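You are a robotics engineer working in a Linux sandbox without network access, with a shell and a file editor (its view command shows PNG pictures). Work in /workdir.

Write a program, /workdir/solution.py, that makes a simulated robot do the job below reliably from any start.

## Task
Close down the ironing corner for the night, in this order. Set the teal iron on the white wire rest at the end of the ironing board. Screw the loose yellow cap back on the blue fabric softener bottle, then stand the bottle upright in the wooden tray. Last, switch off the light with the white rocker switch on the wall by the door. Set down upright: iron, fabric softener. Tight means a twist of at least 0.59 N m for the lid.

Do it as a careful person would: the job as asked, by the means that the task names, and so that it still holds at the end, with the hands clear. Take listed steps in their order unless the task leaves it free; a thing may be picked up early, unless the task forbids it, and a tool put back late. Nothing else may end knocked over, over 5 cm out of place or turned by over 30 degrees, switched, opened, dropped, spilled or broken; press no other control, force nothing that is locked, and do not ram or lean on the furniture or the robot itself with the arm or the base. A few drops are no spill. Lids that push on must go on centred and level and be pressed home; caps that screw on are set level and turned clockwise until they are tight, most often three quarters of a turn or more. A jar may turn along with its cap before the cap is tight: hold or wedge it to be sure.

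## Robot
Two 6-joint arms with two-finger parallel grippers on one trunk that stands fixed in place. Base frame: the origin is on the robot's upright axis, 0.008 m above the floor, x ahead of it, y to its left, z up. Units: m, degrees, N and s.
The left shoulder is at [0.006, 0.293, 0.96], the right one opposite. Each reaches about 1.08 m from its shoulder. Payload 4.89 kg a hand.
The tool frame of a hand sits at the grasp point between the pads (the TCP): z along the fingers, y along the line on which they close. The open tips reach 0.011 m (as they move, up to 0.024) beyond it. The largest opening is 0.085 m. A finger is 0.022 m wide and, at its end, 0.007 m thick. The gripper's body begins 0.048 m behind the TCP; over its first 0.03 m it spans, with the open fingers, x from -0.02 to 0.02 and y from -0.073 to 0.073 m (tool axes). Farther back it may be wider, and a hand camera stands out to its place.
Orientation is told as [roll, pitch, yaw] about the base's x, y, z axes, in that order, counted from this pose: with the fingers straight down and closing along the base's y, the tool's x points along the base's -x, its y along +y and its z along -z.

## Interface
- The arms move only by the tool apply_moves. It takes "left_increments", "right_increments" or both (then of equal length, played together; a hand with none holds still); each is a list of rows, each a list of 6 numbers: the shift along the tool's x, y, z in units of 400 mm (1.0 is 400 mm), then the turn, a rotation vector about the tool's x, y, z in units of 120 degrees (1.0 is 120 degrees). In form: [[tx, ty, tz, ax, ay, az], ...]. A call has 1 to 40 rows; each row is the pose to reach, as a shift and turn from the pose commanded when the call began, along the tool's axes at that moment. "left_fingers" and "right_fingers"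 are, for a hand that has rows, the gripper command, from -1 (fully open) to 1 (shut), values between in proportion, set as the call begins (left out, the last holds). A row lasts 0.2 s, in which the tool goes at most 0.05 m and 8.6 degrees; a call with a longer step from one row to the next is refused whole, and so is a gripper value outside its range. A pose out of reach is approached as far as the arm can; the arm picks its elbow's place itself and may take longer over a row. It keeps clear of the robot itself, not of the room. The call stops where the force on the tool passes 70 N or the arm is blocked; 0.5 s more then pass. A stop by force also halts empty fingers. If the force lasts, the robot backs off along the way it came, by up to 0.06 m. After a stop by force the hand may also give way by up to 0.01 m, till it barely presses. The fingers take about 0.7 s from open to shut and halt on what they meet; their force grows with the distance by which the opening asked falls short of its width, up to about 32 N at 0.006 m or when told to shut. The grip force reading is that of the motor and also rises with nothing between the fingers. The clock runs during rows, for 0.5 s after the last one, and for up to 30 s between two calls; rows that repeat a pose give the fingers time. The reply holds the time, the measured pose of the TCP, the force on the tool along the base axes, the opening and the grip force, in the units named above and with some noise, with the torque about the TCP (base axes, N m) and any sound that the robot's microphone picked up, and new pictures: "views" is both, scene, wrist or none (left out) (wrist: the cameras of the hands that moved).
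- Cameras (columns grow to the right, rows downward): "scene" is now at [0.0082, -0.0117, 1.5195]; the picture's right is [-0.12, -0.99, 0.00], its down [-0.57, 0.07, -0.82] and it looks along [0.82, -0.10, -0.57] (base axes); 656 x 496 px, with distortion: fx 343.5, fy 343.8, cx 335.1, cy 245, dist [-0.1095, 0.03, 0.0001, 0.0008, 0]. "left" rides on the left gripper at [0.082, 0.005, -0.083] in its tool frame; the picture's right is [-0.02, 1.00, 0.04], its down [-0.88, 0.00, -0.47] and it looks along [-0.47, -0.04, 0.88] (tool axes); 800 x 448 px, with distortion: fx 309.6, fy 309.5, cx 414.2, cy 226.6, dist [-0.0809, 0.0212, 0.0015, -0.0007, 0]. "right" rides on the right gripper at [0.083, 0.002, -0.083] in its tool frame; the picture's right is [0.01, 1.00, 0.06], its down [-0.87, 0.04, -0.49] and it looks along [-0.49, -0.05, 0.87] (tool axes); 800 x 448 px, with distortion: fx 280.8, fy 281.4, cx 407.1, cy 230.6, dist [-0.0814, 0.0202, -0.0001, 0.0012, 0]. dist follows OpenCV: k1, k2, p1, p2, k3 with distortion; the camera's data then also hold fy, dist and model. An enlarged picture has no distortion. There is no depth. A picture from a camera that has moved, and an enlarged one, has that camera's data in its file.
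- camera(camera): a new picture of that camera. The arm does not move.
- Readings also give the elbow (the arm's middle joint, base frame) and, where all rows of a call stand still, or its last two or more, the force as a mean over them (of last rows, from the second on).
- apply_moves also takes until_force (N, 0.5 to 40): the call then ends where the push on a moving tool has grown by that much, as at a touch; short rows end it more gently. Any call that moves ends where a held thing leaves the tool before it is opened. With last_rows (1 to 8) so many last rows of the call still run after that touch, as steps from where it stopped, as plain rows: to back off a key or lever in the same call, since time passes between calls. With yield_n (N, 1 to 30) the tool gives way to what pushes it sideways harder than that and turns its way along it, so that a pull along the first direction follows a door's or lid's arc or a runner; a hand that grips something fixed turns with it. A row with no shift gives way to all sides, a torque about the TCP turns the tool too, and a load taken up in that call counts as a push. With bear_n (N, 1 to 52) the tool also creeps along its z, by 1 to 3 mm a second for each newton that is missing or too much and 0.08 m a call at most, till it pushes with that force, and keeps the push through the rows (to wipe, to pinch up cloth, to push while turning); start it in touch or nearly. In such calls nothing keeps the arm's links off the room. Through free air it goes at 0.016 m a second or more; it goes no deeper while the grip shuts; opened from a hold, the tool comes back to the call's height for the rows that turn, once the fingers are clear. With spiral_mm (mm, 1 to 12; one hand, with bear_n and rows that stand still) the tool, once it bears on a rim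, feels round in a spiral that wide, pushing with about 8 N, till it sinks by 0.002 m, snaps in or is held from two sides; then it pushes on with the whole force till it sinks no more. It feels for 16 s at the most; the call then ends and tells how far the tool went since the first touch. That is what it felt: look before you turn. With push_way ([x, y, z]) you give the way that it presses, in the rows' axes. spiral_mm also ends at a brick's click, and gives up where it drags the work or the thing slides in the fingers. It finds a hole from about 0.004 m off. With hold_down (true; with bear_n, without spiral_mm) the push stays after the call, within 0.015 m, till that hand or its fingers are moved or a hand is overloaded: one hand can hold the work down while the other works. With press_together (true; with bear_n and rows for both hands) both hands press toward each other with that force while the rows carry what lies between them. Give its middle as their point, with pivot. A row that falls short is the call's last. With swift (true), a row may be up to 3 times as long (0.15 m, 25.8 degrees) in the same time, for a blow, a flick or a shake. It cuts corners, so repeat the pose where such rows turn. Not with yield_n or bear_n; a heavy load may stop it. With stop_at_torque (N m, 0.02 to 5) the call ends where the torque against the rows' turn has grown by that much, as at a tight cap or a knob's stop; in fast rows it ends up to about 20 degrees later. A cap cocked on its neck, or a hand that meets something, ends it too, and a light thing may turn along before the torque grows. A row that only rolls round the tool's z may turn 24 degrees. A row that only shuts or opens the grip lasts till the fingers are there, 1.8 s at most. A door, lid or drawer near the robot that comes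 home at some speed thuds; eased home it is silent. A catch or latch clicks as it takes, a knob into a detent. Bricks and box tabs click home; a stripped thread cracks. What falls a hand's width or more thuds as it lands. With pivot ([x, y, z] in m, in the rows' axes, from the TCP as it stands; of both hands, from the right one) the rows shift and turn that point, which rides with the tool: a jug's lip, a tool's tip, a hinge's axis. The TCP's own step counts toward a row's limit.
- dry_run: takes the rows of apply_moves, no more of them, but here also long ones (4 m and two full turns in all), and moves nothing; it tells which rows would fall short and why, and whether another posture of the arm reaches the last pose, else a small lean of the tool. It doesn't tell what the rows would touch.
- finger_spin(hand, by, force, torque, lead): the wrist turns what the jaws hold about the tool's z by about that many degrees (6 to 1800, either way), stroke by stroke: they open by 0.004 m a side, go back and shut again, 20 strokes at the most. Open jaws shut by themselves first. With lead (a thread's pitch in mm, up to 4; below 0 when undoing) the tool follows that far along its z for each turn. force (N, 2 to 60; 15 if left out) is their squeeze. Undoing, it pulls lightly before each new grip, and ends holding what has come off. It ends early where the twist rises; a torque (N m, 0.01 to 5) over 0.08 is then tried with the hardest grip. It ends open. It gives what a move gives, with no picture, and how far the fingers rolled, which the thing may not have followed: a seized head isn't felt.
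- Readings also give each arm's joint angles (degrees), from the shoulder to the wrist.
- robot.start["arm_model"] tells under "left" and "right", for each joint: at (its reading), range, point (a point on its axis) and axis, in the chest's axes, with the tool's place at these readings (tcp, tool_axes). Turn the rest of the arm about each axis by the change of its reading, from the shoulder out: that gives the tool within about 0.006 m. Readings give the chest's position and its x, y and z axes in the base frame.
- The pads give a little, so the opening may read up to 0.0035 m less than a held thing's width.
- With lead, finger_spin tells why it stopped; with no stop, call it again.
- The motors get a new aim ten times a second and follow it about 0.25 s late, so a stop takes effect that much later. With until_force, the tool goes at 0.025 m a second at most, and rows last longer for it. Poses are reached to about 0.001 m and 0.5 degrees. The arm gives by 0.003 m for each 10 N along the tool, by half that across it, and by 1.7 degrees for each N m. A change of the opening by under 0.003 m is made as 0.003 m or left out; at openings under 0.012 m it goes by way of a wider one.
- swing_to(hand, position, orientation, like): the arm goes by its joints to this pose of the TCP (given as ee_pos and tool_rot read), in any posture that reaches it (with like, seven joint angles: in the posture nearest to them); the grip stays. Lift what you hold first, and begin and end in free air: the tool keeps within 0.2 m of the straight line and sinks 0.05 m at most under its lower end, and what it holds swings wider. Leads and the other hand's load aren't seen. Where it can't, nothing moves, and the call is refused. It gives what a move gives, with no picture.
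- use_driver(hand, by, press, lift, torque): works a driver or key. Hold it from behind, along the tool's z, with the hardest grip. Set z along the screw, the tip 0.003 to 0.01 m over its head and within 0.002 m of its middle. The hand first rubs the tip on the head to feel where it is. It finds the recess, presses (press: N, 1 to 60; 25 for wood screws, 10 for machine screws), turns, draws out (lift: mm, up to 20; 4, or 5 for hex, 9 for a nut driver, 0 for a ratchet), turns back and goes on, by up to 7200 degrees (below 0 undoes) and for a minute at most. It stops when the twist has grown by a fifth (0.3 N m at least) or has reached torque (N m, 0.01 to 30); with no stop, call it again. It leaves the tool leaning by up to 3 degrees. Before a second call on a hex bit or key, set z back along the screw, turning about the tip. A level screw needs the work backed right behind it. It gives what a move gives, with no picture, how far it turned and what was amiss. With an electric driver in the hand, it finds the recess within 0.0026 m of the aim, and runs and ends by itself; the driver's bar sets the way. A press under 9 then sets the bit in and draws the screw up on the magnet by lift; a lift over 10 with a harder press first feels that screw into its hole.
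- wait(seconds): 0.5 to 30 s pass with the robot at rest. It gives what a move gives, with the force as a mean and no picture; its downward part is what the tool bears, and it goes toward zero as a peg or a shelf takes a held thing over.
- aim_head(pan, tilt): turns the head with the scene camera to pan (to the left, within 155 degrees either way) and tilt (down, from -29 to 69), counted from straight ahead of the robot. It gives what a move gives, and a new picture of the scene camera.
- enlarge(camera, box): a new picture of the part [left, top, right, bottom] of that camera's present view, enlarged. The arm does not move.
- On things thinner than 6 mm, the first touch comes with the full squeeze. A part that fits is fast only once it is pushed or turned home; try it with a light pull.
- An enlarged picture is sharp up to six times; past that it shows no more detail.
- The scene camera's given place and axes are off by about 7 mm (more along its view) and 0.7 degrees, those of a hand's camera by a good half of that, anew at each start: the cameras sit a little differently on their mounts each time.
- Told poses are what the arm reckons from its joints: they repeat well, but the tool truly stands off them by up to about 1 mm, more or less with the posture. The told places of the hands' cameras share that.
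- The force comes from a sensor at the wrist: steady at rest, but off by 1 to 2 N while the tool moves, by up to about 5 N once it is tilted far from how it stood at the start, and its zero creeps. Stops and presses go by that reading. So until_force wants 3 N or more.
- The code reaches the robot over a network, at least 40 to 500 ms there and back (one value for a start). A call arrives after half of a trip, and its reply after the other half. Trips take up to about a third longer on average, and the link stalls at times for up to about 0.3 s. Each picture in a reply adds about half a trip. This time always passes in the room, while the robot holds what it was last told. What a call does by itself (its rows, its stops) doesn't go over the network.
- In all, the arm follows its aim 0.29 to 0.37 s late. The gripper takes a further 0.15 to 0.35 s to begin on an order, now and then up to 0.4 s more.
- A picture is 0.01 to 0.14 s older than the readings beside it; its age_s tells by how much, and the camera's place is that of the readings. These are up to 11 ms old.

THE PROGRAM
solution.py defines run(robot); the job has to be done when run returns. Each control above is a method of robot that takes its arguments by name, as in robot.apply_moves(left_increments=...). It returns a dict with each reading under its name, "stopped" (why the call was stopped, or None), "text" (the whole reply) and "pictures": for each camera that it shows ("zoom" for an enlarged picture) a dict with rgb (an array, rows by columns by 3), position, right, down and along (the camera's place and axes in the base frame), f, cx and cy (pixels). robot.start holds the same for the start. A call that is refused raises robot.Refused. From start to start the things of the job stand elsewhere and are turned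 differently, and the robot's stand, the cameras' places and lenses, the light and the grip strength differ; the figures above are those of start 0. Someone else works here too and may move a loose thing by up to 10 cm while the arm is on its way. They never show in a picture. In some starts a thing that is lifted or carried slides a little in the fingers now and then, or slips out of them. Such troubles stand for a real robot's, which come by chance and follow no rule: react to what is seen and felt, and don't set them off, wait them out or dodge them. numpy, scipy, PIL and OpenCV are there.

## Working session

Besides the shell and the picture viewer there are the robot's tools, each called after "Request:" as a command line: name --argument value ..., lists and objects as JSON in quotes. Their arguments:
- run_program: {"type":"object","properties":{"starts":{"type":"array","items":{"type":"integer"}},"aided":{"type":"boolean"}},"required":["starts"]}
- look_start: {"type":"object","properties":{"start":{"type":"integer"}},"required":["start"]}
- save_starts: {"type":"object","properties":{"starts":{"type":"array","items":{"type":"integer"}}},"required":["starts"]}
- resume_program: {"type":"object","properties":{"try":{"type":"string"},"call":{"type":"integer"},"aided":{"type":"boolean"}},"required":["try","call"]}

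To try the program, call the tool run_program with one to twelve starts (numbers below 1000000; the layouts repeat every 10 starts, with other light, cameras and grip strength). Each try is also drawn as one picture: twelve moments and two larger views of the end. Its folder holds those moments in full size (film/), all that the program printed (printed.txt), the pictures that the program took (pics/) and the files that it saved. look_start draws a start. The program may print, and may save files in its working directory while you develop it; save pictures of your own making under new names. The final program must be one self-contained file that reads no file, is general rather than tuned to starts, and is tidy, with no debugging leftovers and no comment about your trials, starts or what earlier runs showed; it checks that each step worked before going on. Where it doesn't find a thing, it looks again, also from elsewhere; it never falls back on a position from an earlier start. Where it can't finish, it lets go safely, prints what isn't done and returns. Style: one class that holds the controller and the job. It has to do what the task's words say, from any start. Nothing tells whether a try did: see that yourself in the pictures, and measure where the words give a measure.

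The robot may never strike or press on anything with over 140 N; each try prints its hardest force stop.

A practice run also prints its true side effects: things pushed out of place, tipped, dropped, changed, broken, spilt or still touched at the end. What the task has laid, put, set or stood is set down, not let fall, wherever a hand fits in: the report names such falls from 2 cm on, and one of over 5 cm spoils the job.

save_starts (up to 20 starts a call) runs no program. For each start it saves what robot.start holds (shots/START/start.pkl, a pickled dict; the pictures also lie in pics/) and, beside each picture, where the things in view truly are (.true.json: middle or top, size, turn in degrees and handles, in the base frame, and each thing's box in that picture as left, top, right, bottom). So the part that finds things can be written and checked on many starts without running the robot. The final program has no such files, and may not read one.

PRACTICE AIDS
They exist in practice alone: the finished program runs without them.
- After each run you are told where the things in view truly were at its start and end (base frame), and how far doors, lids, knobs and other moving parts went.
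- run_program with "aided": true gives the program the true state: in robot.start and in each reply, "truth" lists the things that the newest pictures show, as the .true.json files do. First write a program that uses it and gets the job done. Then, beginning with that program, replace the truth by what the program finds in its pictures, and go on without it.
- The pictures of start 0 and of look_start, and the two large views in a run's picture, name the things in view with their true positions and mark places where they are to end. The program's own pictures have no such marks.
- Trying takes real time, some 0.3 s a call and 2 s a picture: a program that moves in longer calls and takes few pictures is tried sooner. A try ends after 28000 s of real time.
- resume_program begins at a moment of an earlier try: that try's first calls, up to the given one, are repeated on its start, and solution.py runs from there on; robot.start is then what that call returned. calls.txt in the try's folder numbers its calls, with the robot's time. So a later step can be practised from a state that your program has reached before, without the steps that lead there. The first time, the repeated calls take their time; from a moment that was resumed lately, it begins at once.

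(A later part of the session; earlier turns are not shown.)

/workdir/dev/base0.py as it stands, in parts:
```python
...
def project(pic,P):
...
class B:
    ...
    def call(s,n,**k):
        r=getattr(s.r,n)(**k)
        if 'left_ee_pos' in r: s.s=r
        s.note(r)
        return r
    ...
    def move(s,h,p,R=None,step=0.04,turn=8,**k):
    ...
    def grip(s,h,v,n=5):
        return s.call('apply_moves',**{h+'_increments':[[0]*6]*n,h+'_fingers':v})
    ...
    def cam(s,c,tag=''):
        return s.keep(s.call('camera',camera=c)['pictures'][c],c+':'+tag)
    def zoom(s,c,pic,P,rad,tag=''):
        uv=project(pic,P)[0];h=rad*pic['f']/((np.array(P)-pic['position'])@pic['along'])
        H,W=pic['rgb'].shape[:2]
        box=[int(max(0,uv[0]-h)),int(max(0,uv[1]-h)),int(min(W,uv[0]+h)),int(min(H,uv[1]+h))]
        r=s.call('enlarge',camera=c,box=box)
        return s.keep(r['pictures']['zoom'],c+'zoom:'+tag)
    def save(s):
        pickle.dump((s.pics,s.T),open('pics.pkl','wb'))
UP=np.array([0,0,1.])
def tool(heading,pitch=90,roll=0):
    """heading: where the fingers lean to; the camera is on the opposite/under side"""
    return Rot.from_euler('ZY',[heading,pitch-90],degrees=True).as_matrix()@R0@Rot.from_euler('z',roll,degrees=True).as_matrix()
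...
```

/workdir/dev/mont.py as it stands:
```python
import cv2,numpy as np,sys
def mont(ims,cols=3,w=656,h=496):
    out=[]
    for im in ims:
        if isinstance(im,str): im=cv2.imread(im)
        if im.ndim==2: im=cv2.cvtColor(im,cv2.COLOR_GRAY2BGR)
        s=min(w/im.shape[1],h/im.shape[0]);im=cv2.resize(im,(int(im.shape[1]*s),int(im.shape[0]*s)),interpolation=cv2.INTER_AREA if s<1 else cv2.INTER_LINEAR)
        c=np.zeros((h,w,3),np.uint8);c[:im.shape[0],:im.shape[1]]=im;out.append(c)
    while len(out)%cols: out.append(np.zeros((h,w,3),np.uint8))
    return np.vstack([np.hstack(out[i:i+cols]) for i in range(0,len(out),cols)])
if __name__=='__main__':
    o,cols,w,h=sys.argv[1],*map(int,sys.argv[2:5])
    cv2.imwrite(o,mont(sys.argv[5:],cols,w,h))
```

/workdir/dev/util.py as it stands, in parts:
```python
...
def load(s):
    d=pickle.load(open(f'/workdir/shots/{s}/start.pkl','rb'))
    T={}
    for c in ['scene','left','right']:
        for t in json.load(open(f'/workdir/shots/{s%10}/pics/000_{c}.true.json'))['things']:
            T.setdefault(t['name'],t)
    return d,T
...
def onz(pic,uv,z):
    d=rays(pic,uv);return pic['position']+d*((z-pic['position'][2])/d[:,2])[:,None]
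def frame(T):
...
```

View /workdir/v/a.png

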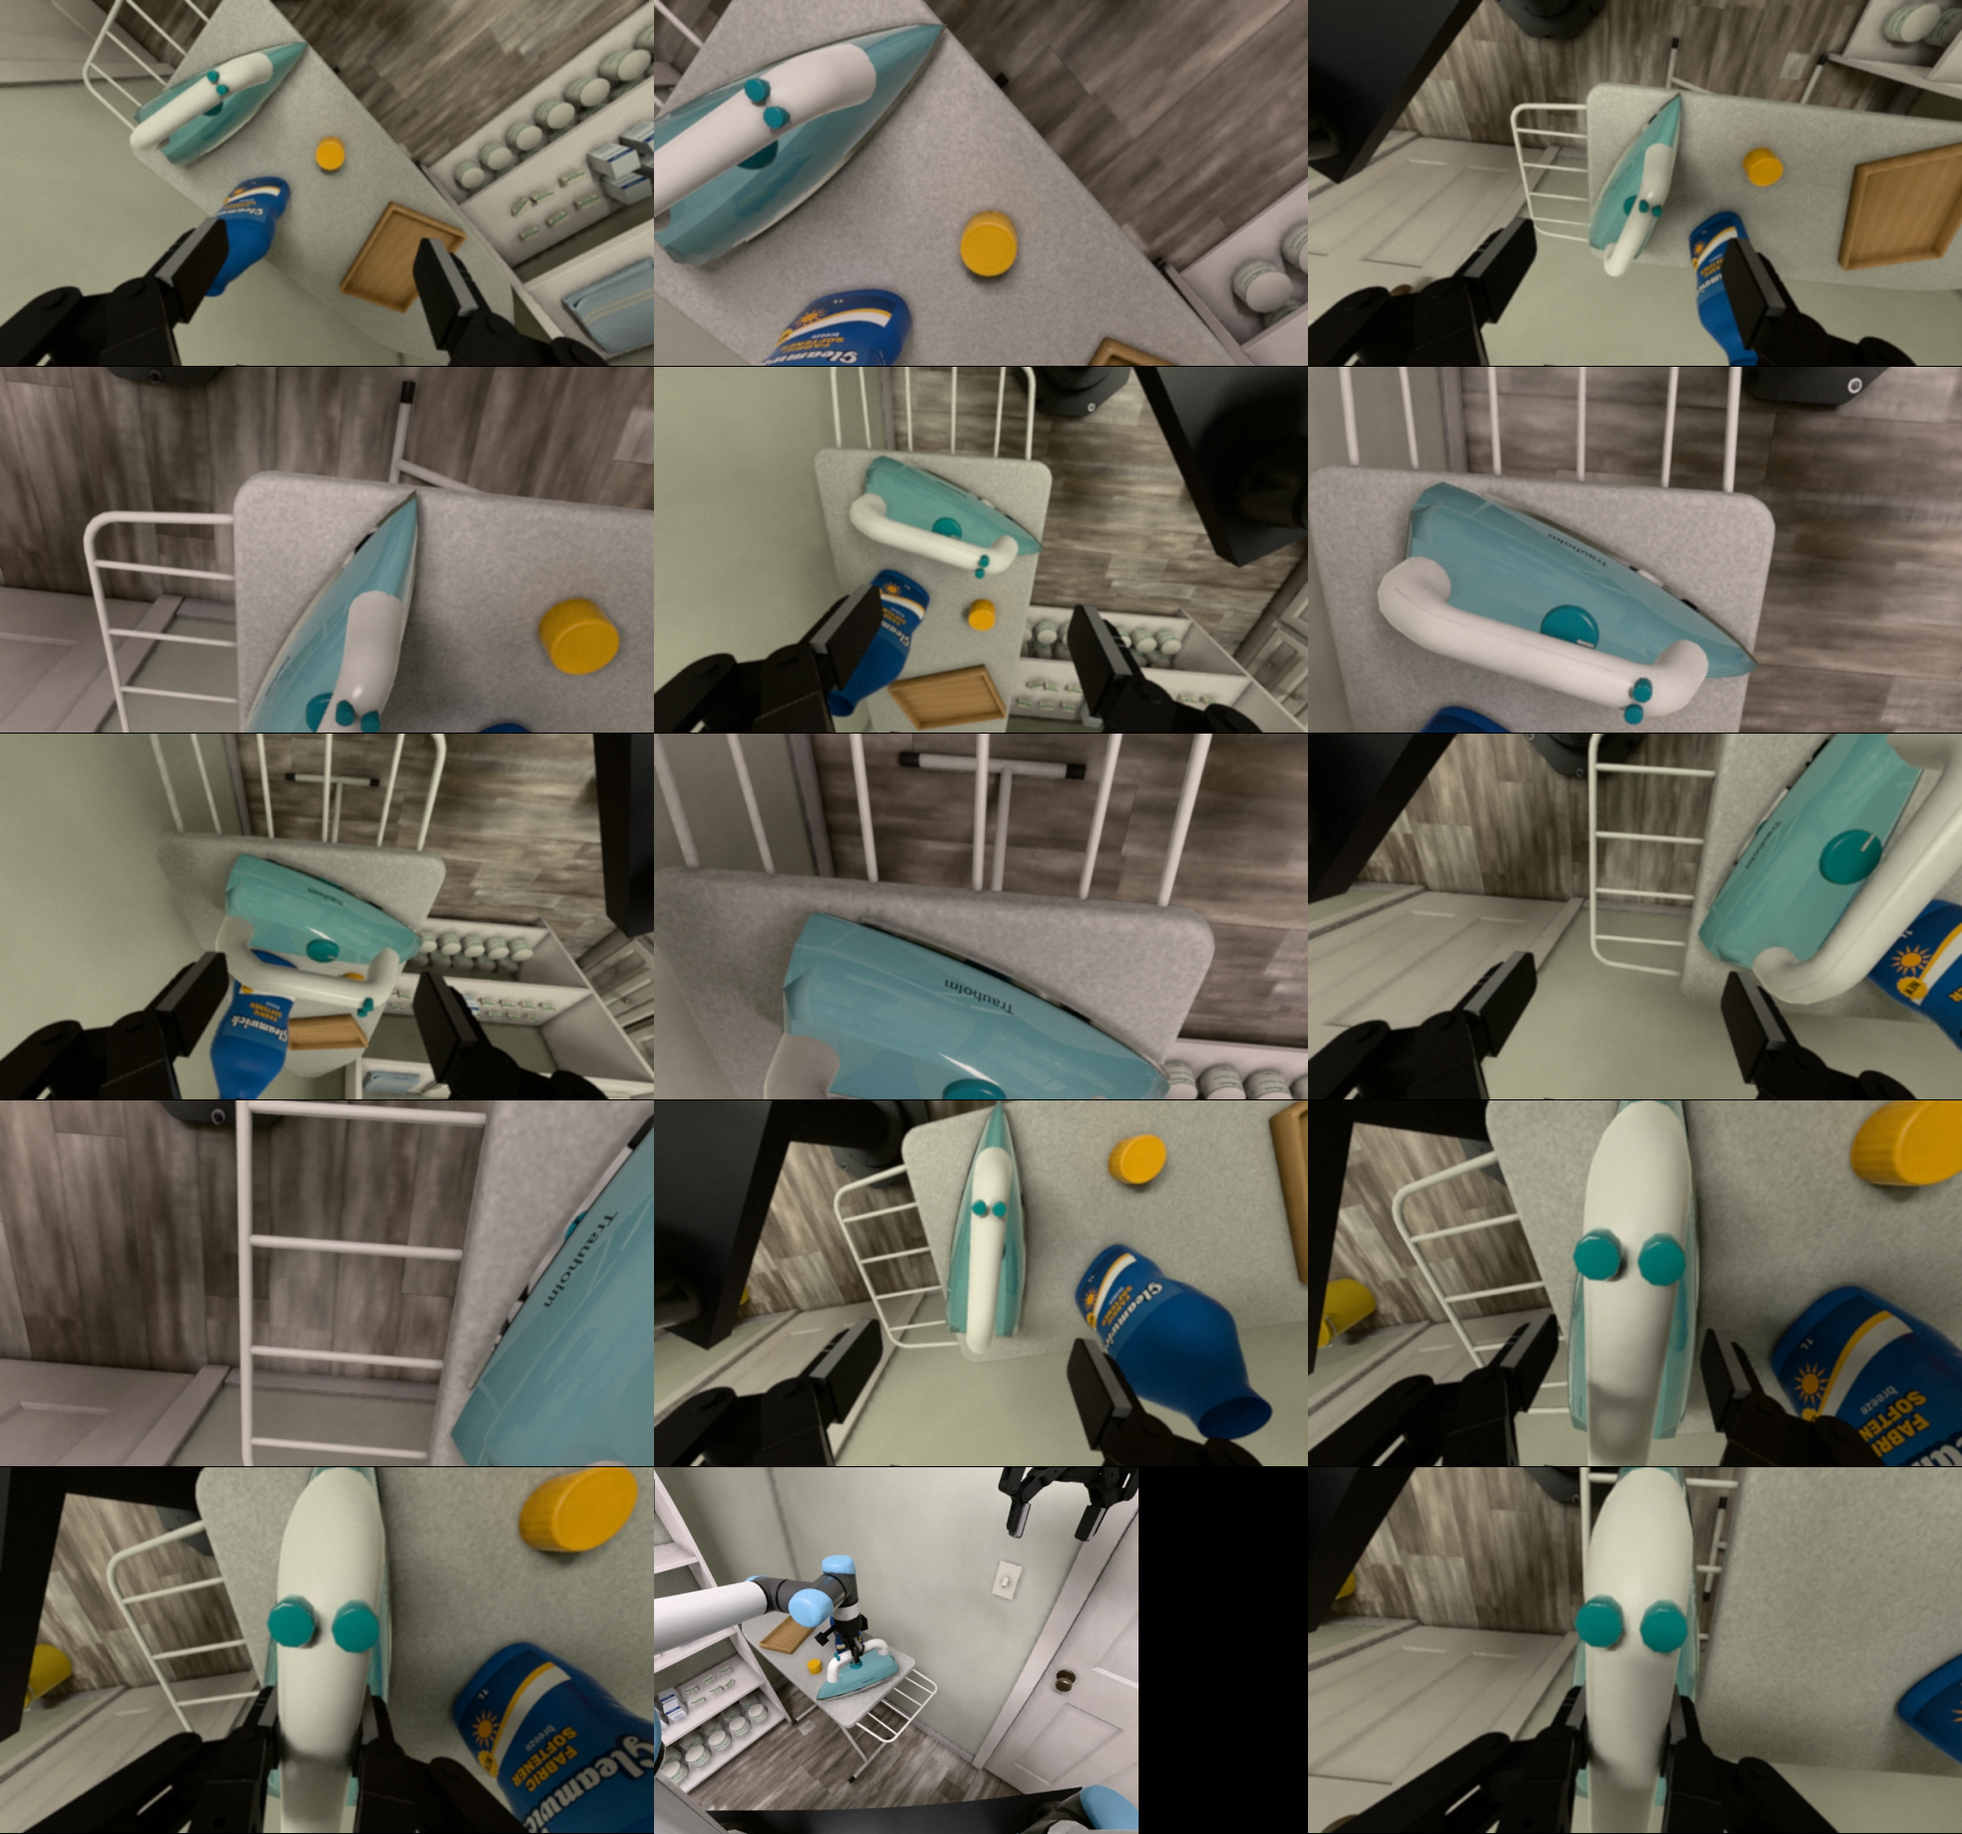

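View /workdir/v/b.png

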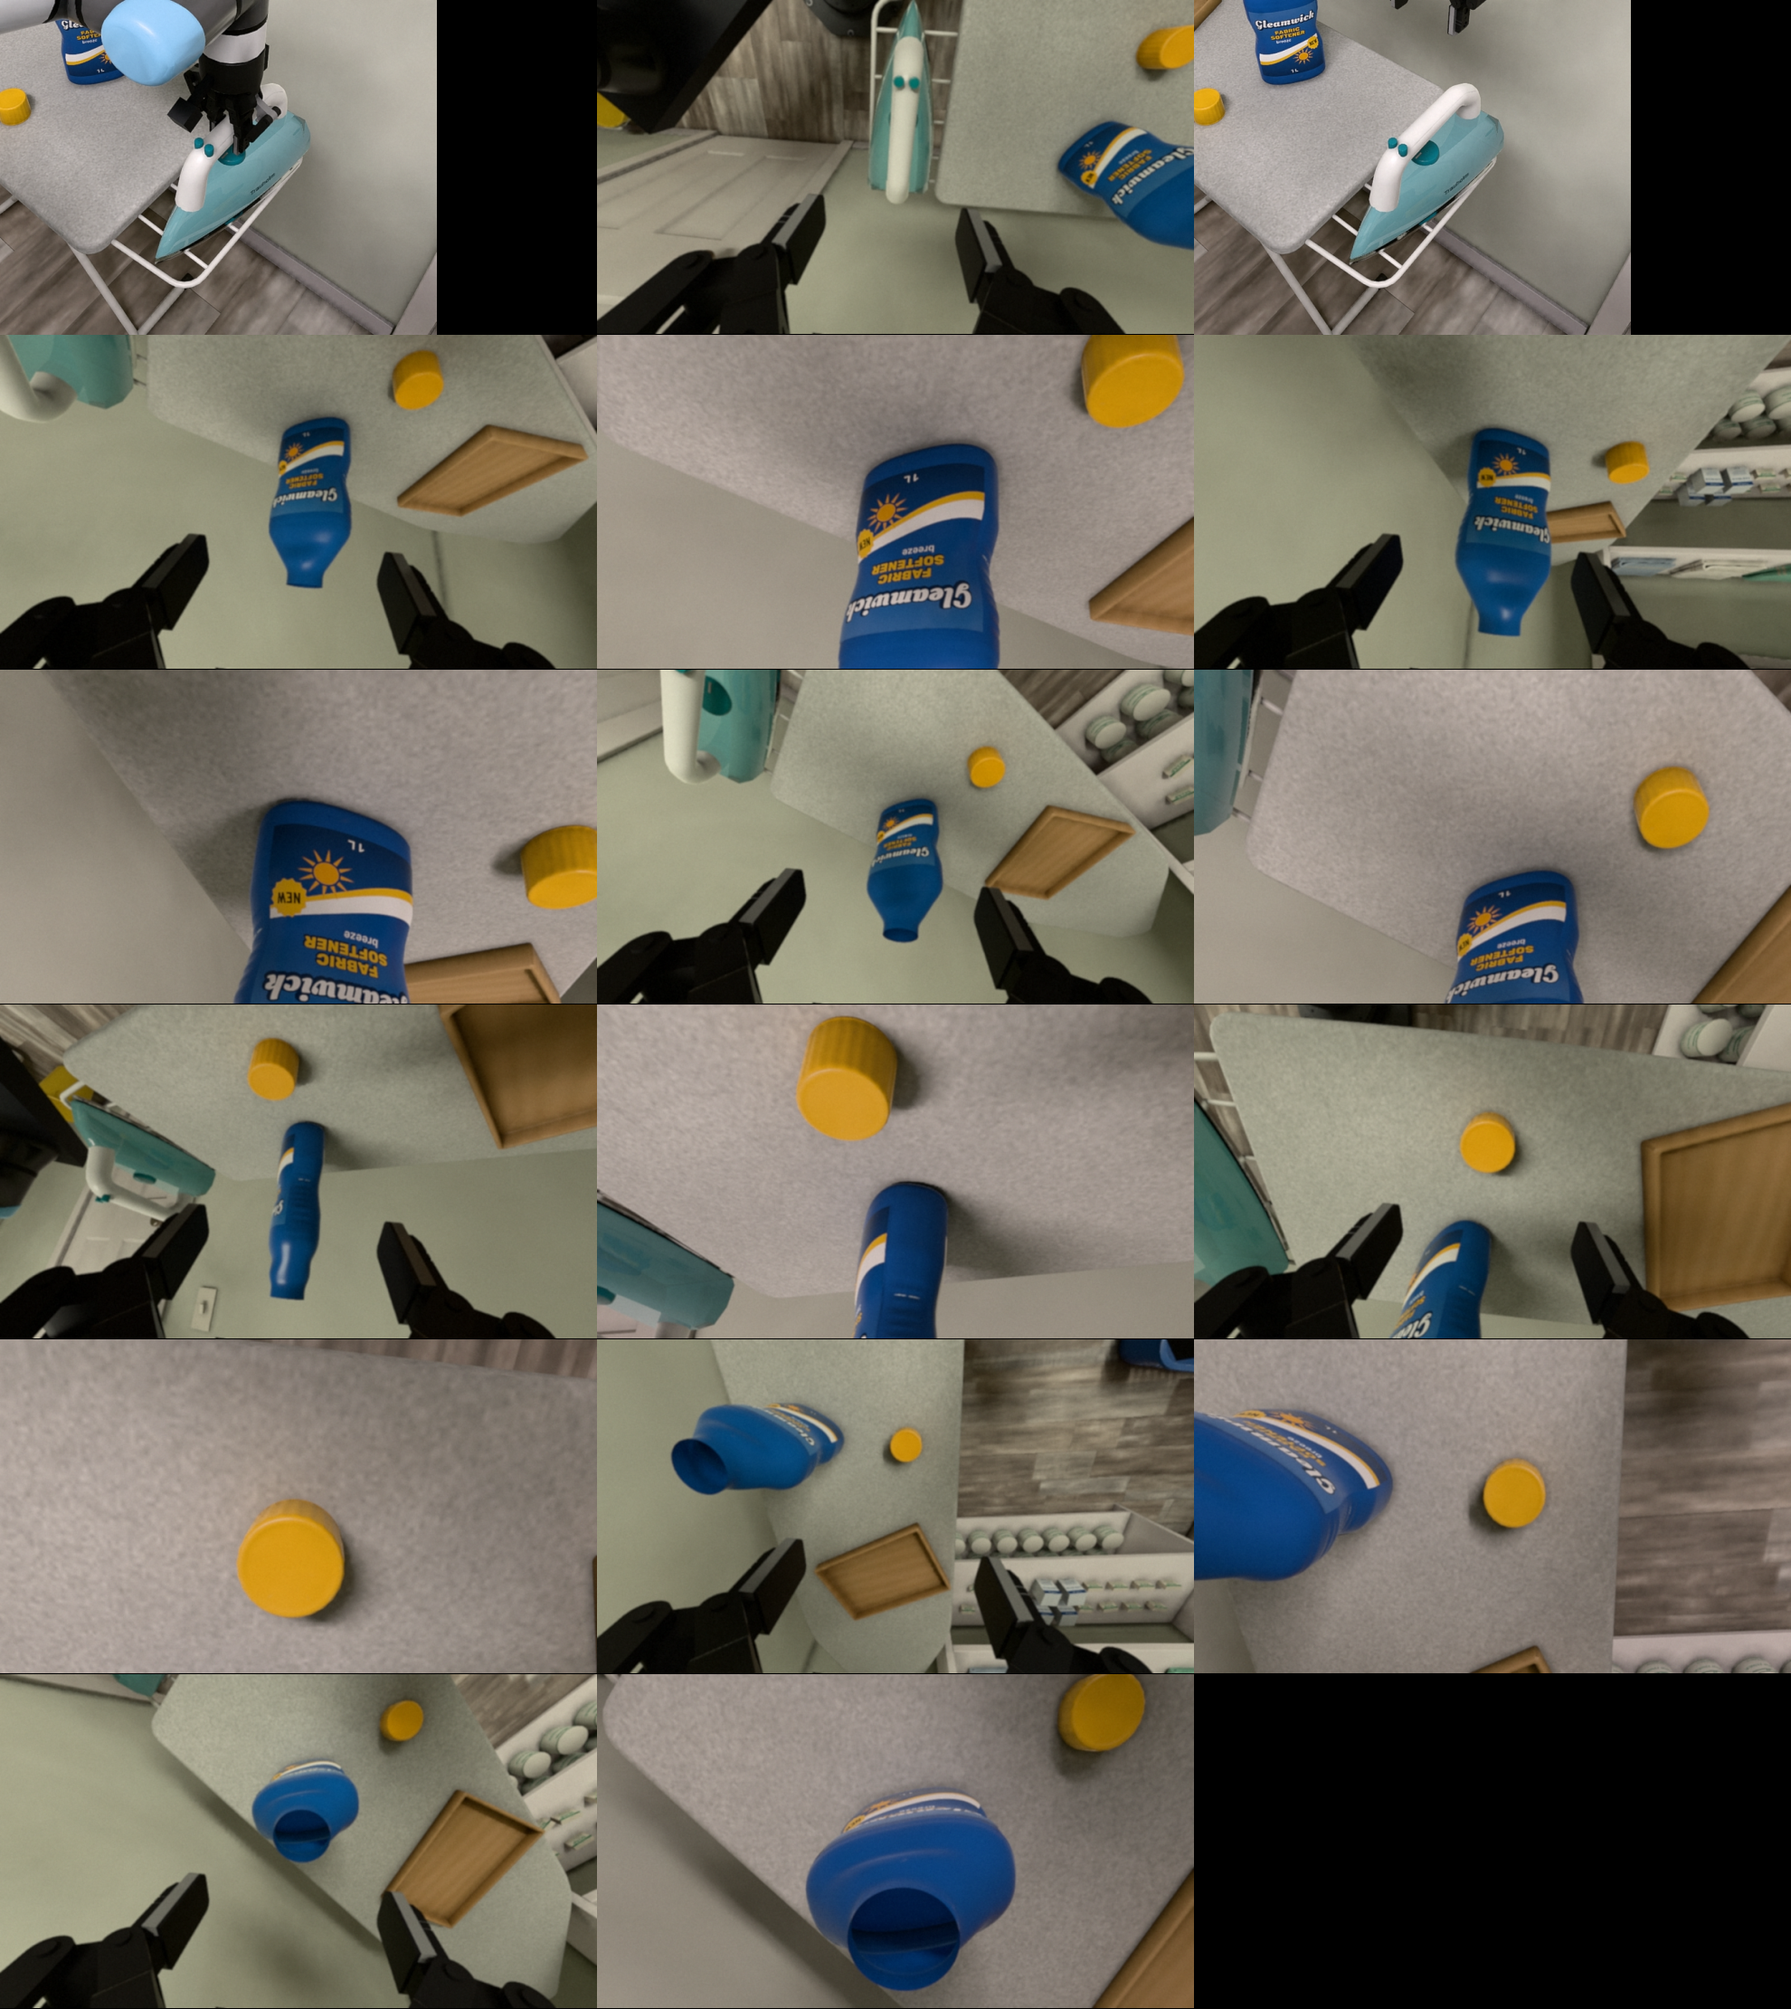

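View /workdir/runs/003_start2/film.png

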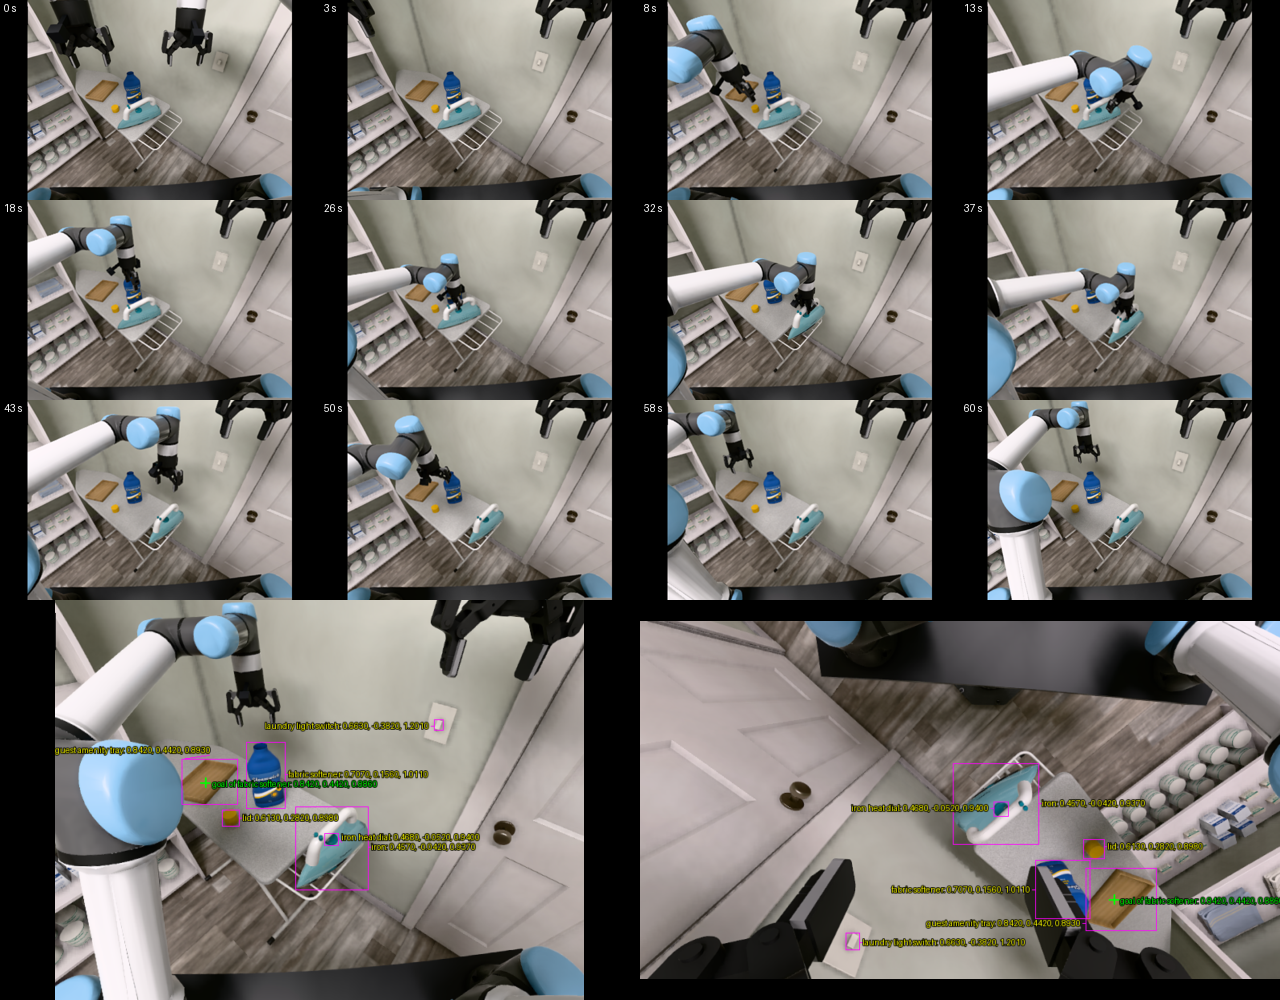

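```bash
cd /workdir; cat > dev/pre.py <<'E'
def run(robot):
    np.set_printoptions(precision=4,suppress=True,linewidth=200)
    b=B(robot);T=b.T
    def rep(tag,h='left'):
        s=b.s;print(tag,s['time_s'],s[h+'_ee_pos'],s[h+'_tool_rot'],'F',s[h+'_ft_force'],'M',s[h+'_wrist_torque'],'w',s[h+'_grip_width'],s[h+'_finger_force'],(s['stopped'] or '')[:90],{k:v for k,v in s.items() if not k.startswith(('left','right','chest','head','pict','truth','text','time','stopp'))} or '')
    def tr(c='left',*names):
        b.cam(c)
        for n in names or ('fabric softener','lid'):
            print('   ',n,{k:v for k,v in T.get(n,{}).items() if k not in('name','size')})
    rest=np.array([0.461,-0.038,0.861]);Y=48
    A=Rot.from_euler('z',Y,degrees=True).as_matrix()
    W=lambda x,y,z:rest+A@[x,y,z+0.019]
E
cat dev/base0.py dev/pre.py > solution.py; cat >> solution.py <<'E'
    bp=np.array([0.707,0.156,0.88])
    for H in (15,-75):
        b.move('left',bp+[0,0,0.28],tool(H))
        for z in (0.255,0.245,0.235,0.225,0.215,0.205,0.195):
            b.move('left',bp+[0,0,z],tool(H),step=0.01,until_force=8)
            b.grip('left',1,6);rep(f'grip {H} {z}')
            if z in(0.215,0.205):
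                b.move('left',bp+[0,0,z+0.01],step=0.004);b.call('wait',seconds=2);rep('  lifted');tr('left','fabric softener')
                b.move('left',bp+[0,0,z],step=0.003)
            b.grip('left',-1)
    b.move('left',bp+[0,0,0.30],tool(0));tr()
    b.save()
E
```

```text
(no output)
```

Request:
resume_program --try "003_start2" --call 63 --aided true

```text
start 2: the program ran to its end; ended at 177 s after 62 calls; force stops 0; side effects: none; picture: runs/004_start2/film.png
truly, at the start (base frame, m): iron middle [0.524, 0.119, 0.955], turned -57.0 degrees; ironing board iron rest top [0.461, -0.038, 0.861], turned 48.0 degrees; fabric softener middle [0.707, 0.156, 1.011], turned -75.0 degrees; guest amenity tray top [0.842, 0.442, 0.886], turned -18.0 degrees; laundry light switch middle [0.663, -0.382, 1.201], turned to 12.0 degrees (shut -12.0, open 12.0); iron heat dial middle [0.532, 0.107, 0.959], turned to 0.0 degrees (shut 0.0, open 270.0)
truly, at the end (base frame, m): iron middle [0.457, -0.042, 0.937], turned -42.0 degrees; fabric softener middle [0.708, 0.156, 1.011], turned -74.0 degrees; guest amenity tray top [0.842, 0.442, 0.886], turned -18.0 degrees; laundry light switch middle [0.663, -0.382, 1.201], turned to 12.0 degrees (shut -12.0, open 12.0); lid middle [0.612, 0.282, 0.898], turned 48.0 degrees; iron heat dial middle [0.468, -0.052, 0.94], turned to 0.0 degrees (shut 0.0, open 270.0); guest amenity tray middle [0.842, 0.442, 0.893], turned -18.0 degrees
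truly, parts that move: laundry light switch turns from -12 (shut) to 12 (open) degrees: 12 at the start, 12 to 12 on the way, 12 at the end; iron heat dial turns from 0 (shut) to 270 (open) degrees: 0 at the start, 0 to 0 on the way, 0 at the end
 on the row's line, as far along as the tool got
grip 15 0.205 102.9 [0.7069, 0.1557, 1.1051] [-0.2, 0.0, 15.1] F [2.4, -2.3, 19.8] M [-0.05, -0.05, -0.01] w 0.0608 32.0  
  lifted 106.7 [0.7068, 0.1556, 1.105] [-0.4, -0.5, 15.1] F [1.1, -2.2, 39.7] M [0.36, 0.07, 0.16] w 0.0608 31.9  
    fabric softener {'centre': [0.708, 0.155, 1.01], 'yaw': -75.0, 'tilt': 0, 'foot_top_z': [0.879, 1.142]}
STOP stopped in row 2 (left hand): the force on the tool changed by as much as was asked; the commanded pose now lies on the row's line, as far along as the tool got
grip 15 0.195 115.9 [0.7068, 0.1555, 1.105] [-0.8, -1.4, 14.9] F [-1.0, 1.3, 19.7] M [0.08, 0.08, 0.0] w 0.0608 32.6  
grip -75 0.255 125.8 [0.7074, 0.156, 1.1358] [0.2, 0.2, -74.6] F [0.6, 0.6, 0.4] M [-0.07, 0.01, 0.02] w 0.0428 34.3  
grip -75 0.245 131.6 [0.7076, 0.1555, 1.1253] [0.1, -0.1, -75.1] F [1.0, 1.3, 0.3] M [-0.12, 0.07, 0.01] w 0.0435 34.3  
grip -75 0.235 138.0 [0.7071, 0.1565, 1.1143] [0.0, -0.1, -75.1] F [0.5, 0.9, 0.4] M [-0.12, -0.02, 0.01] w 0.0476 33.8  
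grip -75 0.225 143.8 [0.7065, 0.1558, 1.1056] [0.3, -0.2, -75.1] F [1.5, 0.3, 0.4] M [-0.08, -0.08, 0.0] w 0.05 34.6  
grip -75 0.215 149.4 [0.7074, 0.1561, 1.0952] [0.0, 0.0, -74.8] F [0.7, 1.6, 2.9] M [-0.16, 0.03, -0.01] w 0.062 30.2  
  lifted 153.4 [0.707, 0.1562, 1.104] [0.0, 0.1, -74.8] F [0.1, 0.6, -8.6] M [-0.08, 0.01, 0.0] w 0.0616 30.7  
    fabric softener {'centre': [0.708, 0.155, 1.02], 'yaw': -74.0, 'tilt': 0, 'foot_top_z': [0.888, 1.152]}
STOP stopped in row 2 (left hand): the force on the tool changed by as much as was asked; the commanded pose now lies on the row's line, as far along as the tool got
grip -75 0.205 160.7 [0.7071, 0.1563, 1.0952] [-0.1, 0.0, -74.8] F [0.8, 0.1, 0.1] M [0.11, -0.1, -0.02] w 0.0616 30.7  
  lifted 164.1 [0.7071, 0.1562, 1.0952] [-0.1, 0.0, -74.8] F [0.6, 0.4, 0.0] M [-0.08, -0.01, 0.02] w 0.0616 31.3  
    fabric softener {'centre': [0.708, 0.156, 1.011], 'yaw': -74.0, 'tilt': 0, 'foot_top_z': [0.88, 1.143]}
STOP stopped in row 2 (left hand): the force on the tool changed by as much as was asked; the commanded pose now lies on the row's line, as far along as the tool got
grip -75 0.195 171.7 [0.7074, 0.155, 1.0952] [0.1, 0.3, -74.8] F [-0.1, 1.0, 0.1] M [-0.06, -0.07, 0.0] w 0.062 30.2  
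    fabric softener {'centre': [0.708, 0.156, 1.011], 'yaw': -74.0, 'tilt': 0, 'foot_top_z': [0.88, 1.143]}
    lid {'centre': [0.612, 0.282, 0.898], 'yaw': 48.0, 'tilt': 0, 'foot_top_z': [0.88, 0.916]}
```

```bash
cd /workdir; cut -c1-200 runs/004_start2/printed.txt | head -12
```

```text
grip 15 0.255 65.7 [0.7072, 0.1568, 1.1352] [-0.1, -0.1, 14.9] F [-0.4, 0.7, 0.9] M [-0.24, -0.02, 0.02] w 0.0424 34.4  
grip 15 0.245 71.5 [0.7071, 0.1561, 1.125] [-0.1, -0.1, 14.9] F [-0.6, 1.4, 0.0] M [-0.06, -0.02, 0.01] w 0.044 33.5  
grip 15 0.235 77.3 [0.7069, 0.156, 1.1183] [-0.1, -0.2, 15.3] F [-0.1, 0.5, 7.7] M [0.05, 0.05, 0.0] w 0.0463 34.9  
grip 15 0.225 83.7 [0.7074, 0.156, 1.111] [0.0, -0.1, 14.8] F [-0.4, 0.7, 18.5] M [-0.02, -0.02, -0.01] w 0.0545 30.3  
STOP stopped in row 3 (left hand): the force on the tool changed by as much as was asked; the commanded pose now lies on the row's line, as far along as the tool got
grip 15 0.215 91.1 [0.7075, 0.1554, 1.1053] [-0.1, -0.1, 15.2] F [-1.0, 0.7, 19.7] M [-0.13, -0.02, 0.04] w 0.0601 31.2  
  lifted 94.5 [0.7074, 0.1555, 1.1054] [-0.1, -0.2, 15.2] F [1.5, -1.4, 19.1] M [-0.1, -0.07, 0.01] w 0.0601 30.4  
    fabric softener {'centre': [0.708, 0.155, 1.011], 'yaw': -75.0, 'tilt': 0, 'foot_top_z': [0.879, 1.142]}
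STOP stopped in row 2 (left hand): the force on the tool changed by as much as was asked; the commanded pose now lies on the row's line, as far along as the tool got
grip 15 0.205 102.9 [0.7069, 0.1557, 1.1051] [-0.2, 0.0, 15.1] F [2.4, -2.3, 19.8] M [-0.05, -0.05, -0.01] w 0.0608 32.0  
  lifted 106.7 [0.7068, 0.1556, 1.105] [-0.4, -0.5, 15.1] F [1.1, -2.2, 39.7] M [0.36, 0.07, 0.16] w 0.0608 31.9  
    fabric softener {'centre': [0.708, 0.155, 1.01], 'yaw': -75.0, 'tilt': 0, 'foot_top_z': [0.879, 1.142]}
```

```bash
cd /workdir; python3 - <<'E'
import sys; sys.path.insert(0,'dev')
from util import *
np.set_printoptions(precision=4,suppress=True,linewidth=200)
P,T=pickle.load(open('runs/003_start2/pics.pkl','rb'))
print([(i,p['tag']) for i,p in enumerate(P)])
bp=np.array([0.707,0.156,0.88])
ims=[]
for i in (23,25,29,2):
    p=P[i];d=bp-p['position'];d[2]=0;d/=np.linalg.norm(d);s=np.cross(d,[0,0,1])
    print(i,np.degrees(np.arctan2(d[1],d[0])),p['position']-bp)
    U,Z=np.meshgrid(np.arange(-0.08,0.08,0.0005),np.arange(0.30,-0.04,-0.0005))
    uv=project(p,bp+U.ravel()[:,None]*s+Z.ravel()[:,None]*UP).reshape(*U.shape,2).astype(np.float32)
    im=cv2.remap(p['rgb'],uv,None,cv2.INTER_CUBIC)[...,::-1].copy()
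    for z in np.arange(0,0.3,0.02):
        y=int((0.3-z)/0.0005);cv2.line(im,(0,y),(30,y),(0,0,255));cv2.putText(im,f'{z:.2f}',(0,y-2),0,0.4,(0,0,255))
        for u in np.arange(-0.06,0.061,0.02): cv2.circle(im,(int((u+0.08)/0.0005),y),1,(0,0,255))
    ims.append(im)
cv2.imwrite('v/a.png',np.hstack(ims))
E
```

```text
[(0, 'scene:'), (1, 'scenezoom:board'), (2, 'scenezoom:board'), (3, 'scenezoom:board'), (4, 'left:v'), (5, 'leftzoom:v'), (6, 'left:v'), (7, 'leftzoom:v'), (8, 'left:v'), (9, 'leftzoom:v'), (10, 'left:v'), (11, 'leftzoom:v'), (12, 'left:v'), (13, 'leftzoom:v'), (14, 'left:overiron'), (15, 'left:atiron'), (16, 'left:lifted'), (17, 'scene:'), (18, 'left:overrest'), (19, 'scene:'), (20, 'scenezoom:onrest'), (21, 'left:placed'), (22, 'scenezoom:onrest'), (23, 'left:v'), (24, 'leftzoom:v'), (25, 'left:v'), (26, 'leftzoom:v'), (27, 'left:v'), (28, 'leftzoom:v'), (29, 'left:v'), (30, 'leftzoom:v'), (31, 'left:v'), (32, 'leftzoom:v'), (33, 'left:v'), (34, 'leftzoom:v'), (35, 'left:v'), (36, 'leftzoom:v')]
23 -8.798767401113967 [-0.2946  0.0456  0.2621]
25 37.02624682941235 [-0.2165 -0.1633  0.2114]
29 -66.6440779907716 [-0.1327  0.3073  0.212 ]
2 12.915964592982561 [-0.7025 -0.1611  0.6297]
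```

View /workdir/v/a.png

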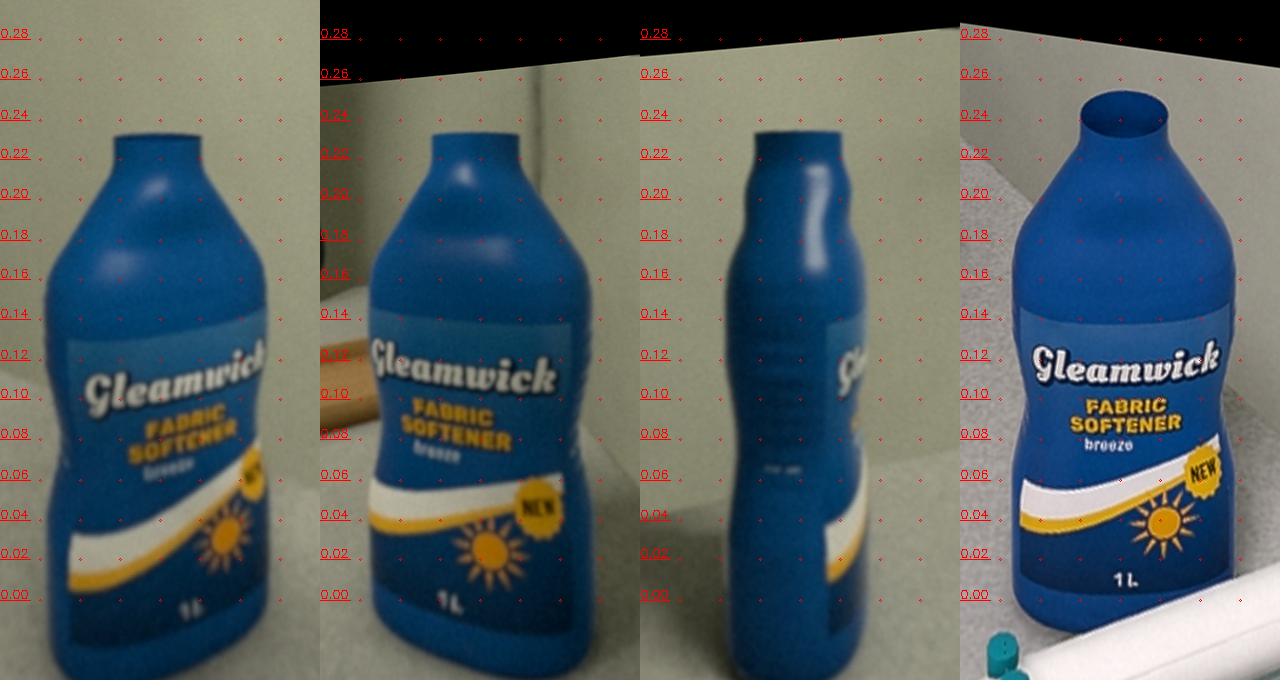

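```bash
cd /workdir; cat dev/base0.py dev/pre.py > solution.py; cat >> solution.py <<'E'
    bp=np.array([0.707,0.156,0.88]);cp=np.array([0.613,0.282,0.88])
    H=-75
    b.move('left',bp+[0,0,0.31],tool(H))
    for z in (0.29,0.28,0.27):
        b.move('left',bp+[0,0,z],tool(H),step=0.01)
        b.grip('left',0.1,4);rep(f'grip {H} {z}')
        b.grip('left',-0.7,3)
    b.move('left',bp+[0,0,0.31],tool(H));b.grip('left',1,4)
    for off in (0,0.02):
        b.move('left',bp+[off,0,0.30],tool(H))
        b.move('left',bp+[off,0,0.25],tool(H),step=0.002,until_force=3);rep(f'touch {off}')
        b.move('left',bp+[off,0,0.30],tool(H))
    tr()
    b.move('left',cp+[0,0,0.30],tool(0))
    b.move('left',cp+[0,0,0.07],tool(0))
    b.move('left',cp+[0,0,0.04],tool(0),step=0.002,until_force=3);rep('touch cap')
    b.move('left',cp+[0,0,0.07],tool(0));b.grip('left',-0.8,3)
    b.move('left',cp+[0,0,0.026],tool(0),step=0.02);tr()
    b.grip('left',1,5);rep('cap');tr()
    b.move('left',cp+[0,0,0.31],tool(0));rep('cap up');tr()
    b.move('left',bp+[0,0,0.31],tool(0));rep('cap over');tr()
    b.move('left',bp+[0,0,0.30],tool(0));rep('cap over');
    b.move('left',bp+[0,0,0.24],tool(0),step=0.002,until_force=4);rep('cap on');tr()
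    sc=b.cam('scene');b.zoom('scene',sc,bp+[0,0,0.24],0.08)
    b.save()
E
```

```text
(no output)
```

Request:
resume_program --try "003_start2" --call 63 --aided true

```text
start 2: the program ran to its end; ended at 116 s after 37 calls; force stops 0; side effects: fabric softener/cap is still touched; picture: runs/005_start2/film.png
truly, at the start (base frame, m): iron middle [0.524, 0.119, 0.955], turned -57.0 degrees; ironing board iron rest top [0.461, -0.038, 0.861], turned 48.0 degrees; fabric softener middle [0.707, 0.156, 1.011], turned -75.0 degrees; guest amenity tray top [0.842, 0.442, 0.886], turned -18.0 degrees; laundry light switch middle [0.663, -0.382, 1.201], turned to 12.0 degrees (shut -12.0, open 12.0); iron heat dial middle [0.532, 0.107, 0.959], turned to 0.0 degrees (shut 0.0, open 270.0)
truly, at the end (base frame, m): iron middle [0.457, -0.042, 0.937], turned -42.0 degrees; fabric softener middle [0.707, 0.156, 1.011], turned -75.0 degrees; guest amenity tray top [0.842, 0.442, 0.886], turned -18.0 degrees; laundry light switch middle [0.663, -0.382, 1.201], turned to 12.0 degrees (shut -12.0, open 12.0); lid middle [0.706, 0.155, 1.161], turned 48.0 degrees; iron heat dial middle [0.468, -0.052, 0.94], turned to 0.0 degrees (shut 0.0, open 270.0); guest amenity tray middle [0.842, 0.442, 0.893], turned -18.0 degrees; ironing board middle [0.833, 0.378, 0.439], turned 48.0 degrees
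truly, parts that move: laundry light switch turns from -12 (shut) to 12 (open) degrees: 12 at the start, 12 to 12 on the way, 12 at the end; iron heat dial turns from 0 (shut) to 270 (open) degrees: 0 at the start, 0 to 0 on the way, 0 at the end
28.1 stopped in row 9 (left hand): the force on the tool changed by as much as was asked; the c 
    fabric softener {'centre': [0.707, 0.156, 1.011], 'yaw': -75.0, 'tilt': 0, 'foot_top_z': [0.88, 1.143]}
    lid {'centre': [0.613, 0.282, 0.898], 'yaw': 48.0, 'tilt': 0, 'foot_top_z': [0.88, 0.916]}
STOP stopped in row 7 (left hand): the force on the tool changed by as much as was asked; the commanded pose now lies on the row's line, as far along as the tool got
touch cap 99.9 [0.613, 0.2811, 0.9401] [-0.3, 0.3, -0.2] F [-0.1, 0.0, 0.9] M [-0.04, 0.02, 0.01] w 0.0 24.9 stopped in row 7 (left hand): the force on the tool changed by as much as was asked; the c 
    fabric softener {'centre': [0.707, 0.156, 1.011], 'yaw': -75.0, 'tilt': 0, 'foot_top_z': [0.88, 1.143]}
    lid {'centre': [0.613, 0.282, 0.898], 'yaw': 48.0, 'tilt': 0, 'foot_top_z': [0.88, 0.916]}
cap 106.5 [0.6129, 0.2818, 0.9066] [0.2, -0.1, -0.2] F [-0.1, 0.5, 0.3] M [-0.07, -0.02, 0.01] w 0.0489 34.9  
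    fabric softener {'centre': [0.707, 0.156, 1.011], 'yaw': -75.0, 'tilt': 0, 'foot_top_z': [0.88, 1.143]}
    lid {'centre': [0.612, 0.282, 0.898], 'yaw': 48.0, 'tilt': 0, 'foot_top_z': [0.88, 0.916]}
cap up 108.9 [0.6127, 0.2838, 1.1896] [-0.3, 0.2, 0.3] F [0.1, 0.2, -1.0] M [-0.04, 0.01, -0.01] w 0.0489 34.7  
    fabric softener {'centre': [0.707, 0.156, 1.011], 'yaw': -75.0, 'tilt': 0, 'foot_top_z': [0.88, 1.143]}
    lid {'centre': [0.613, 0.284, 1.181], 'yaw': 49.0, 'tilt': 0, 'foot_top_z': [1.163, 1.199]}
cap over 111.3 [0.7068, 0.1561, 1.191] [0.0, -0.2, -0.2] F [0.0, 0.7, 0.3] M [-0.12, 0.0, 0.0] w 0.0489 34.4  
    fabric softener {'centre': [0.707, 0.156, 1.011], 'yaw': -75.0, 'tilt': 0, 'foot_top_z': [0.88, 1.143]}
    lid {'centre': [0.707, 0.156, 1.182], 'yaw': 48.0, 'tilt': 0, 'foot_top_z': [1.164, 1.2]}
cap over 113.1 [0.7068, 0.155, 1.1787] [0.0, -0.2, -0.2] F [0.0, 0.4, 0.3] M [-0.07, 0.0, 0.01] w 0.0489 34.3  
STOP stopped in row 8 (left hand): the force on the tool changed by as much as was asked; the commanded pose now lies on the row's line, as far along as the tool got
cap on 115.2 [0.7065, 0.1551, 1.1696] [0.0, -0.2, -0.2] F [-0.4, 0.4, 0.3] M [-0.03, -0.04, 0.01] w 0.0489 34.6 stopped in row 8 (left hand): the force on the tool changed by as much as was asked; the c 
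    fabric softener {'centre': [0.707, 0.156, 1.011], 'yaw': -75.0, 'tilt': 0, 'foot_top_z': [0.88, 1.143]}
    lid {'centre': [0.706, 0.155, 1.161], 'yaw': 48.0, 'tilt': 0, 'foot_top_z': [1.143, 1.179]}
```

```bash
cd /workdir; R=$(ls -d runs/* | tail -1); cut -c1-170 $R/printed.txt | grep -v ^STOP; python3 dev/mont.py v/a.png 3 500 300 $(ls $R/pics/*.png | grep -v scene | tail -6)
```

```text
grip -75 0.29 66.1 [0.7062, 0.1563, 1.1697] [-0.1, -0.1, -74.8] F [-0.4, -0.1, -0.3] M [0.01, -0.07, 0.01] w 0.0379 0.1  
grip -75 0.28 71.3 [0.7071, 0.156, 1.1605] [0.1, 0.4, -75.4] F [-0.9, 0.1, 0.1] M [-0.03, -0.04, 0.01] w 0.0433 20.7  
grip -75 0.27 76.3 [0.7069, 0.1559, 1.1498] [0.0, -0.1, -74.9] F [-0.9, 0.4, 0.6] M [-0.02, -0.09, 0.02] w 0.0433 19.7  
touch 0 88.0 [0.7075, 0.1563, 1.1299] [0.0, -0.1, -75.4] F [0.0, 0.7, 0.0] M [-0.11, 0.01, 0.02] w 0.0 28.2  
touch 0.02 92.4 [0.7273, 0.1564, 1.167] [-0.1, -0.1, -74.9] F [-0.3, 0.5, 0.4] M [-0.07, -0.01, 0.01] w 0.0 28.1 stopped in row 9 (left hand): the force on the tool chang
    fabric softener {'centre': [0.707, 0.156, 1.011], 'yaw': -75.0, 'tilt': 0, 'foot_top_z': [0.88, 1.143]}
    lid {'centre': [0.613, 0.282, 0.898], 'yaw': 48.0, 'tilt': 0, 'foot_top_z': [0.88, 0.916]}
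touch cap 99.9 [0.613, 0.2811, 0.9401] [-0.3, 0.3, -0.2] F [-0.1, 0.0, 0.9] M [-0.04, 0.02, 0.01] w 0.0 24.9 stopped in row 7 (left hand): the force on the tool changed b
    fabric softener {'centre': [0.707, 0.156, 1.011], 'yaw': -75.0, 'tilt': 0, 'foot_top_z': [0.88, 1.143]}
    lid {'centre': [0.613, 0.282, 0.898], 'yaw': 48.0, 'tilt': 0, 'foot_top_z': [0.88, 0.916]}
cap 106.5 [0.6129, 0.2818, 0.9066] [0.2, -0.1, -0.2] F [-0.1, 0.5, 0.3] M [-0.07, -0.02, 0.01] w 0.0489 34.9  
    fabric softener {'centre': [0.707, 0.156, 1.011], 'yaw': -75.0, 'tilt': 0, 'foot_top_z': [0.88, 1.143]}
    lid {'centre': [0.612, 0.282, 0.898], 'yaw': 48.0, 'tilt': 0, 'foot_top_z': [0.88, 0.916]}
cap up 108.9 [0.6127, 0.2838, 1.1896] [-0.3, 0.2, 0.3] F [0.1, 0.2, -1.0] M [-0.04, 0.01, -0.01] w 0.0489 34.7  
    fabric softener {'centre': [0.707, 0.156, 1.011], 'yaw': -75.0, 'tilt': 0, 'foot_top_z': [0.88, 1.143]}
    lid {'centre': [0.613, 0.284, 1.181], 'yaw': 49.0, 'tilt': 0, 'foot_top_z': [1.163, 1.199]}
cap over 111.3 [0.7068, 0.1561, 1.191] [0.0, -0.2, -0.2] F [0.0, 0.7, 0.3] M [-0.12, 0.0, 0.0] w 0.0489 34.4  
    fabric softener {'centre': [0.707, 0.156, 1.011], 'yaw': -75.0, 'tilt': 0, 'foot_top_z': [0.88, 1.143]}
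    lid {'centre': [0.707, 0.156, 1.182], 'yaw': 48.0, 'tilt': 0, 'foot_top_z': [1.164, 1.2]}
cap over 113.1 [0.7068, 0.155, 1.1787] [0.0, -0.2, -0.2] F [0.0, 0.4, 0.3] M [-0.07, 0.0, 0.01] w 0.0489 34.3  
cap on 115.2 [0.7065, 0.1551, 1.1696] [0.0, -0.2, -0.2] F [-0.4, 0.4, 0.3] M [-0.03, -0.04, 0.01] w 0.0489 34.6 stopped in row 8 (left hand): the force on the tool change
    fabric softener {'centre': [0.707, 0.156, 1.011], 'yaw': -75.0, 'tilt': 0, 'foot_top_z': [0.88, 1.143]}
    lid {'centre': [0.706, 0.155, 1.161], 'yaw': 48.0, 'tilt': 0, 'foot_top_z': [1.143, 1.179]}
```

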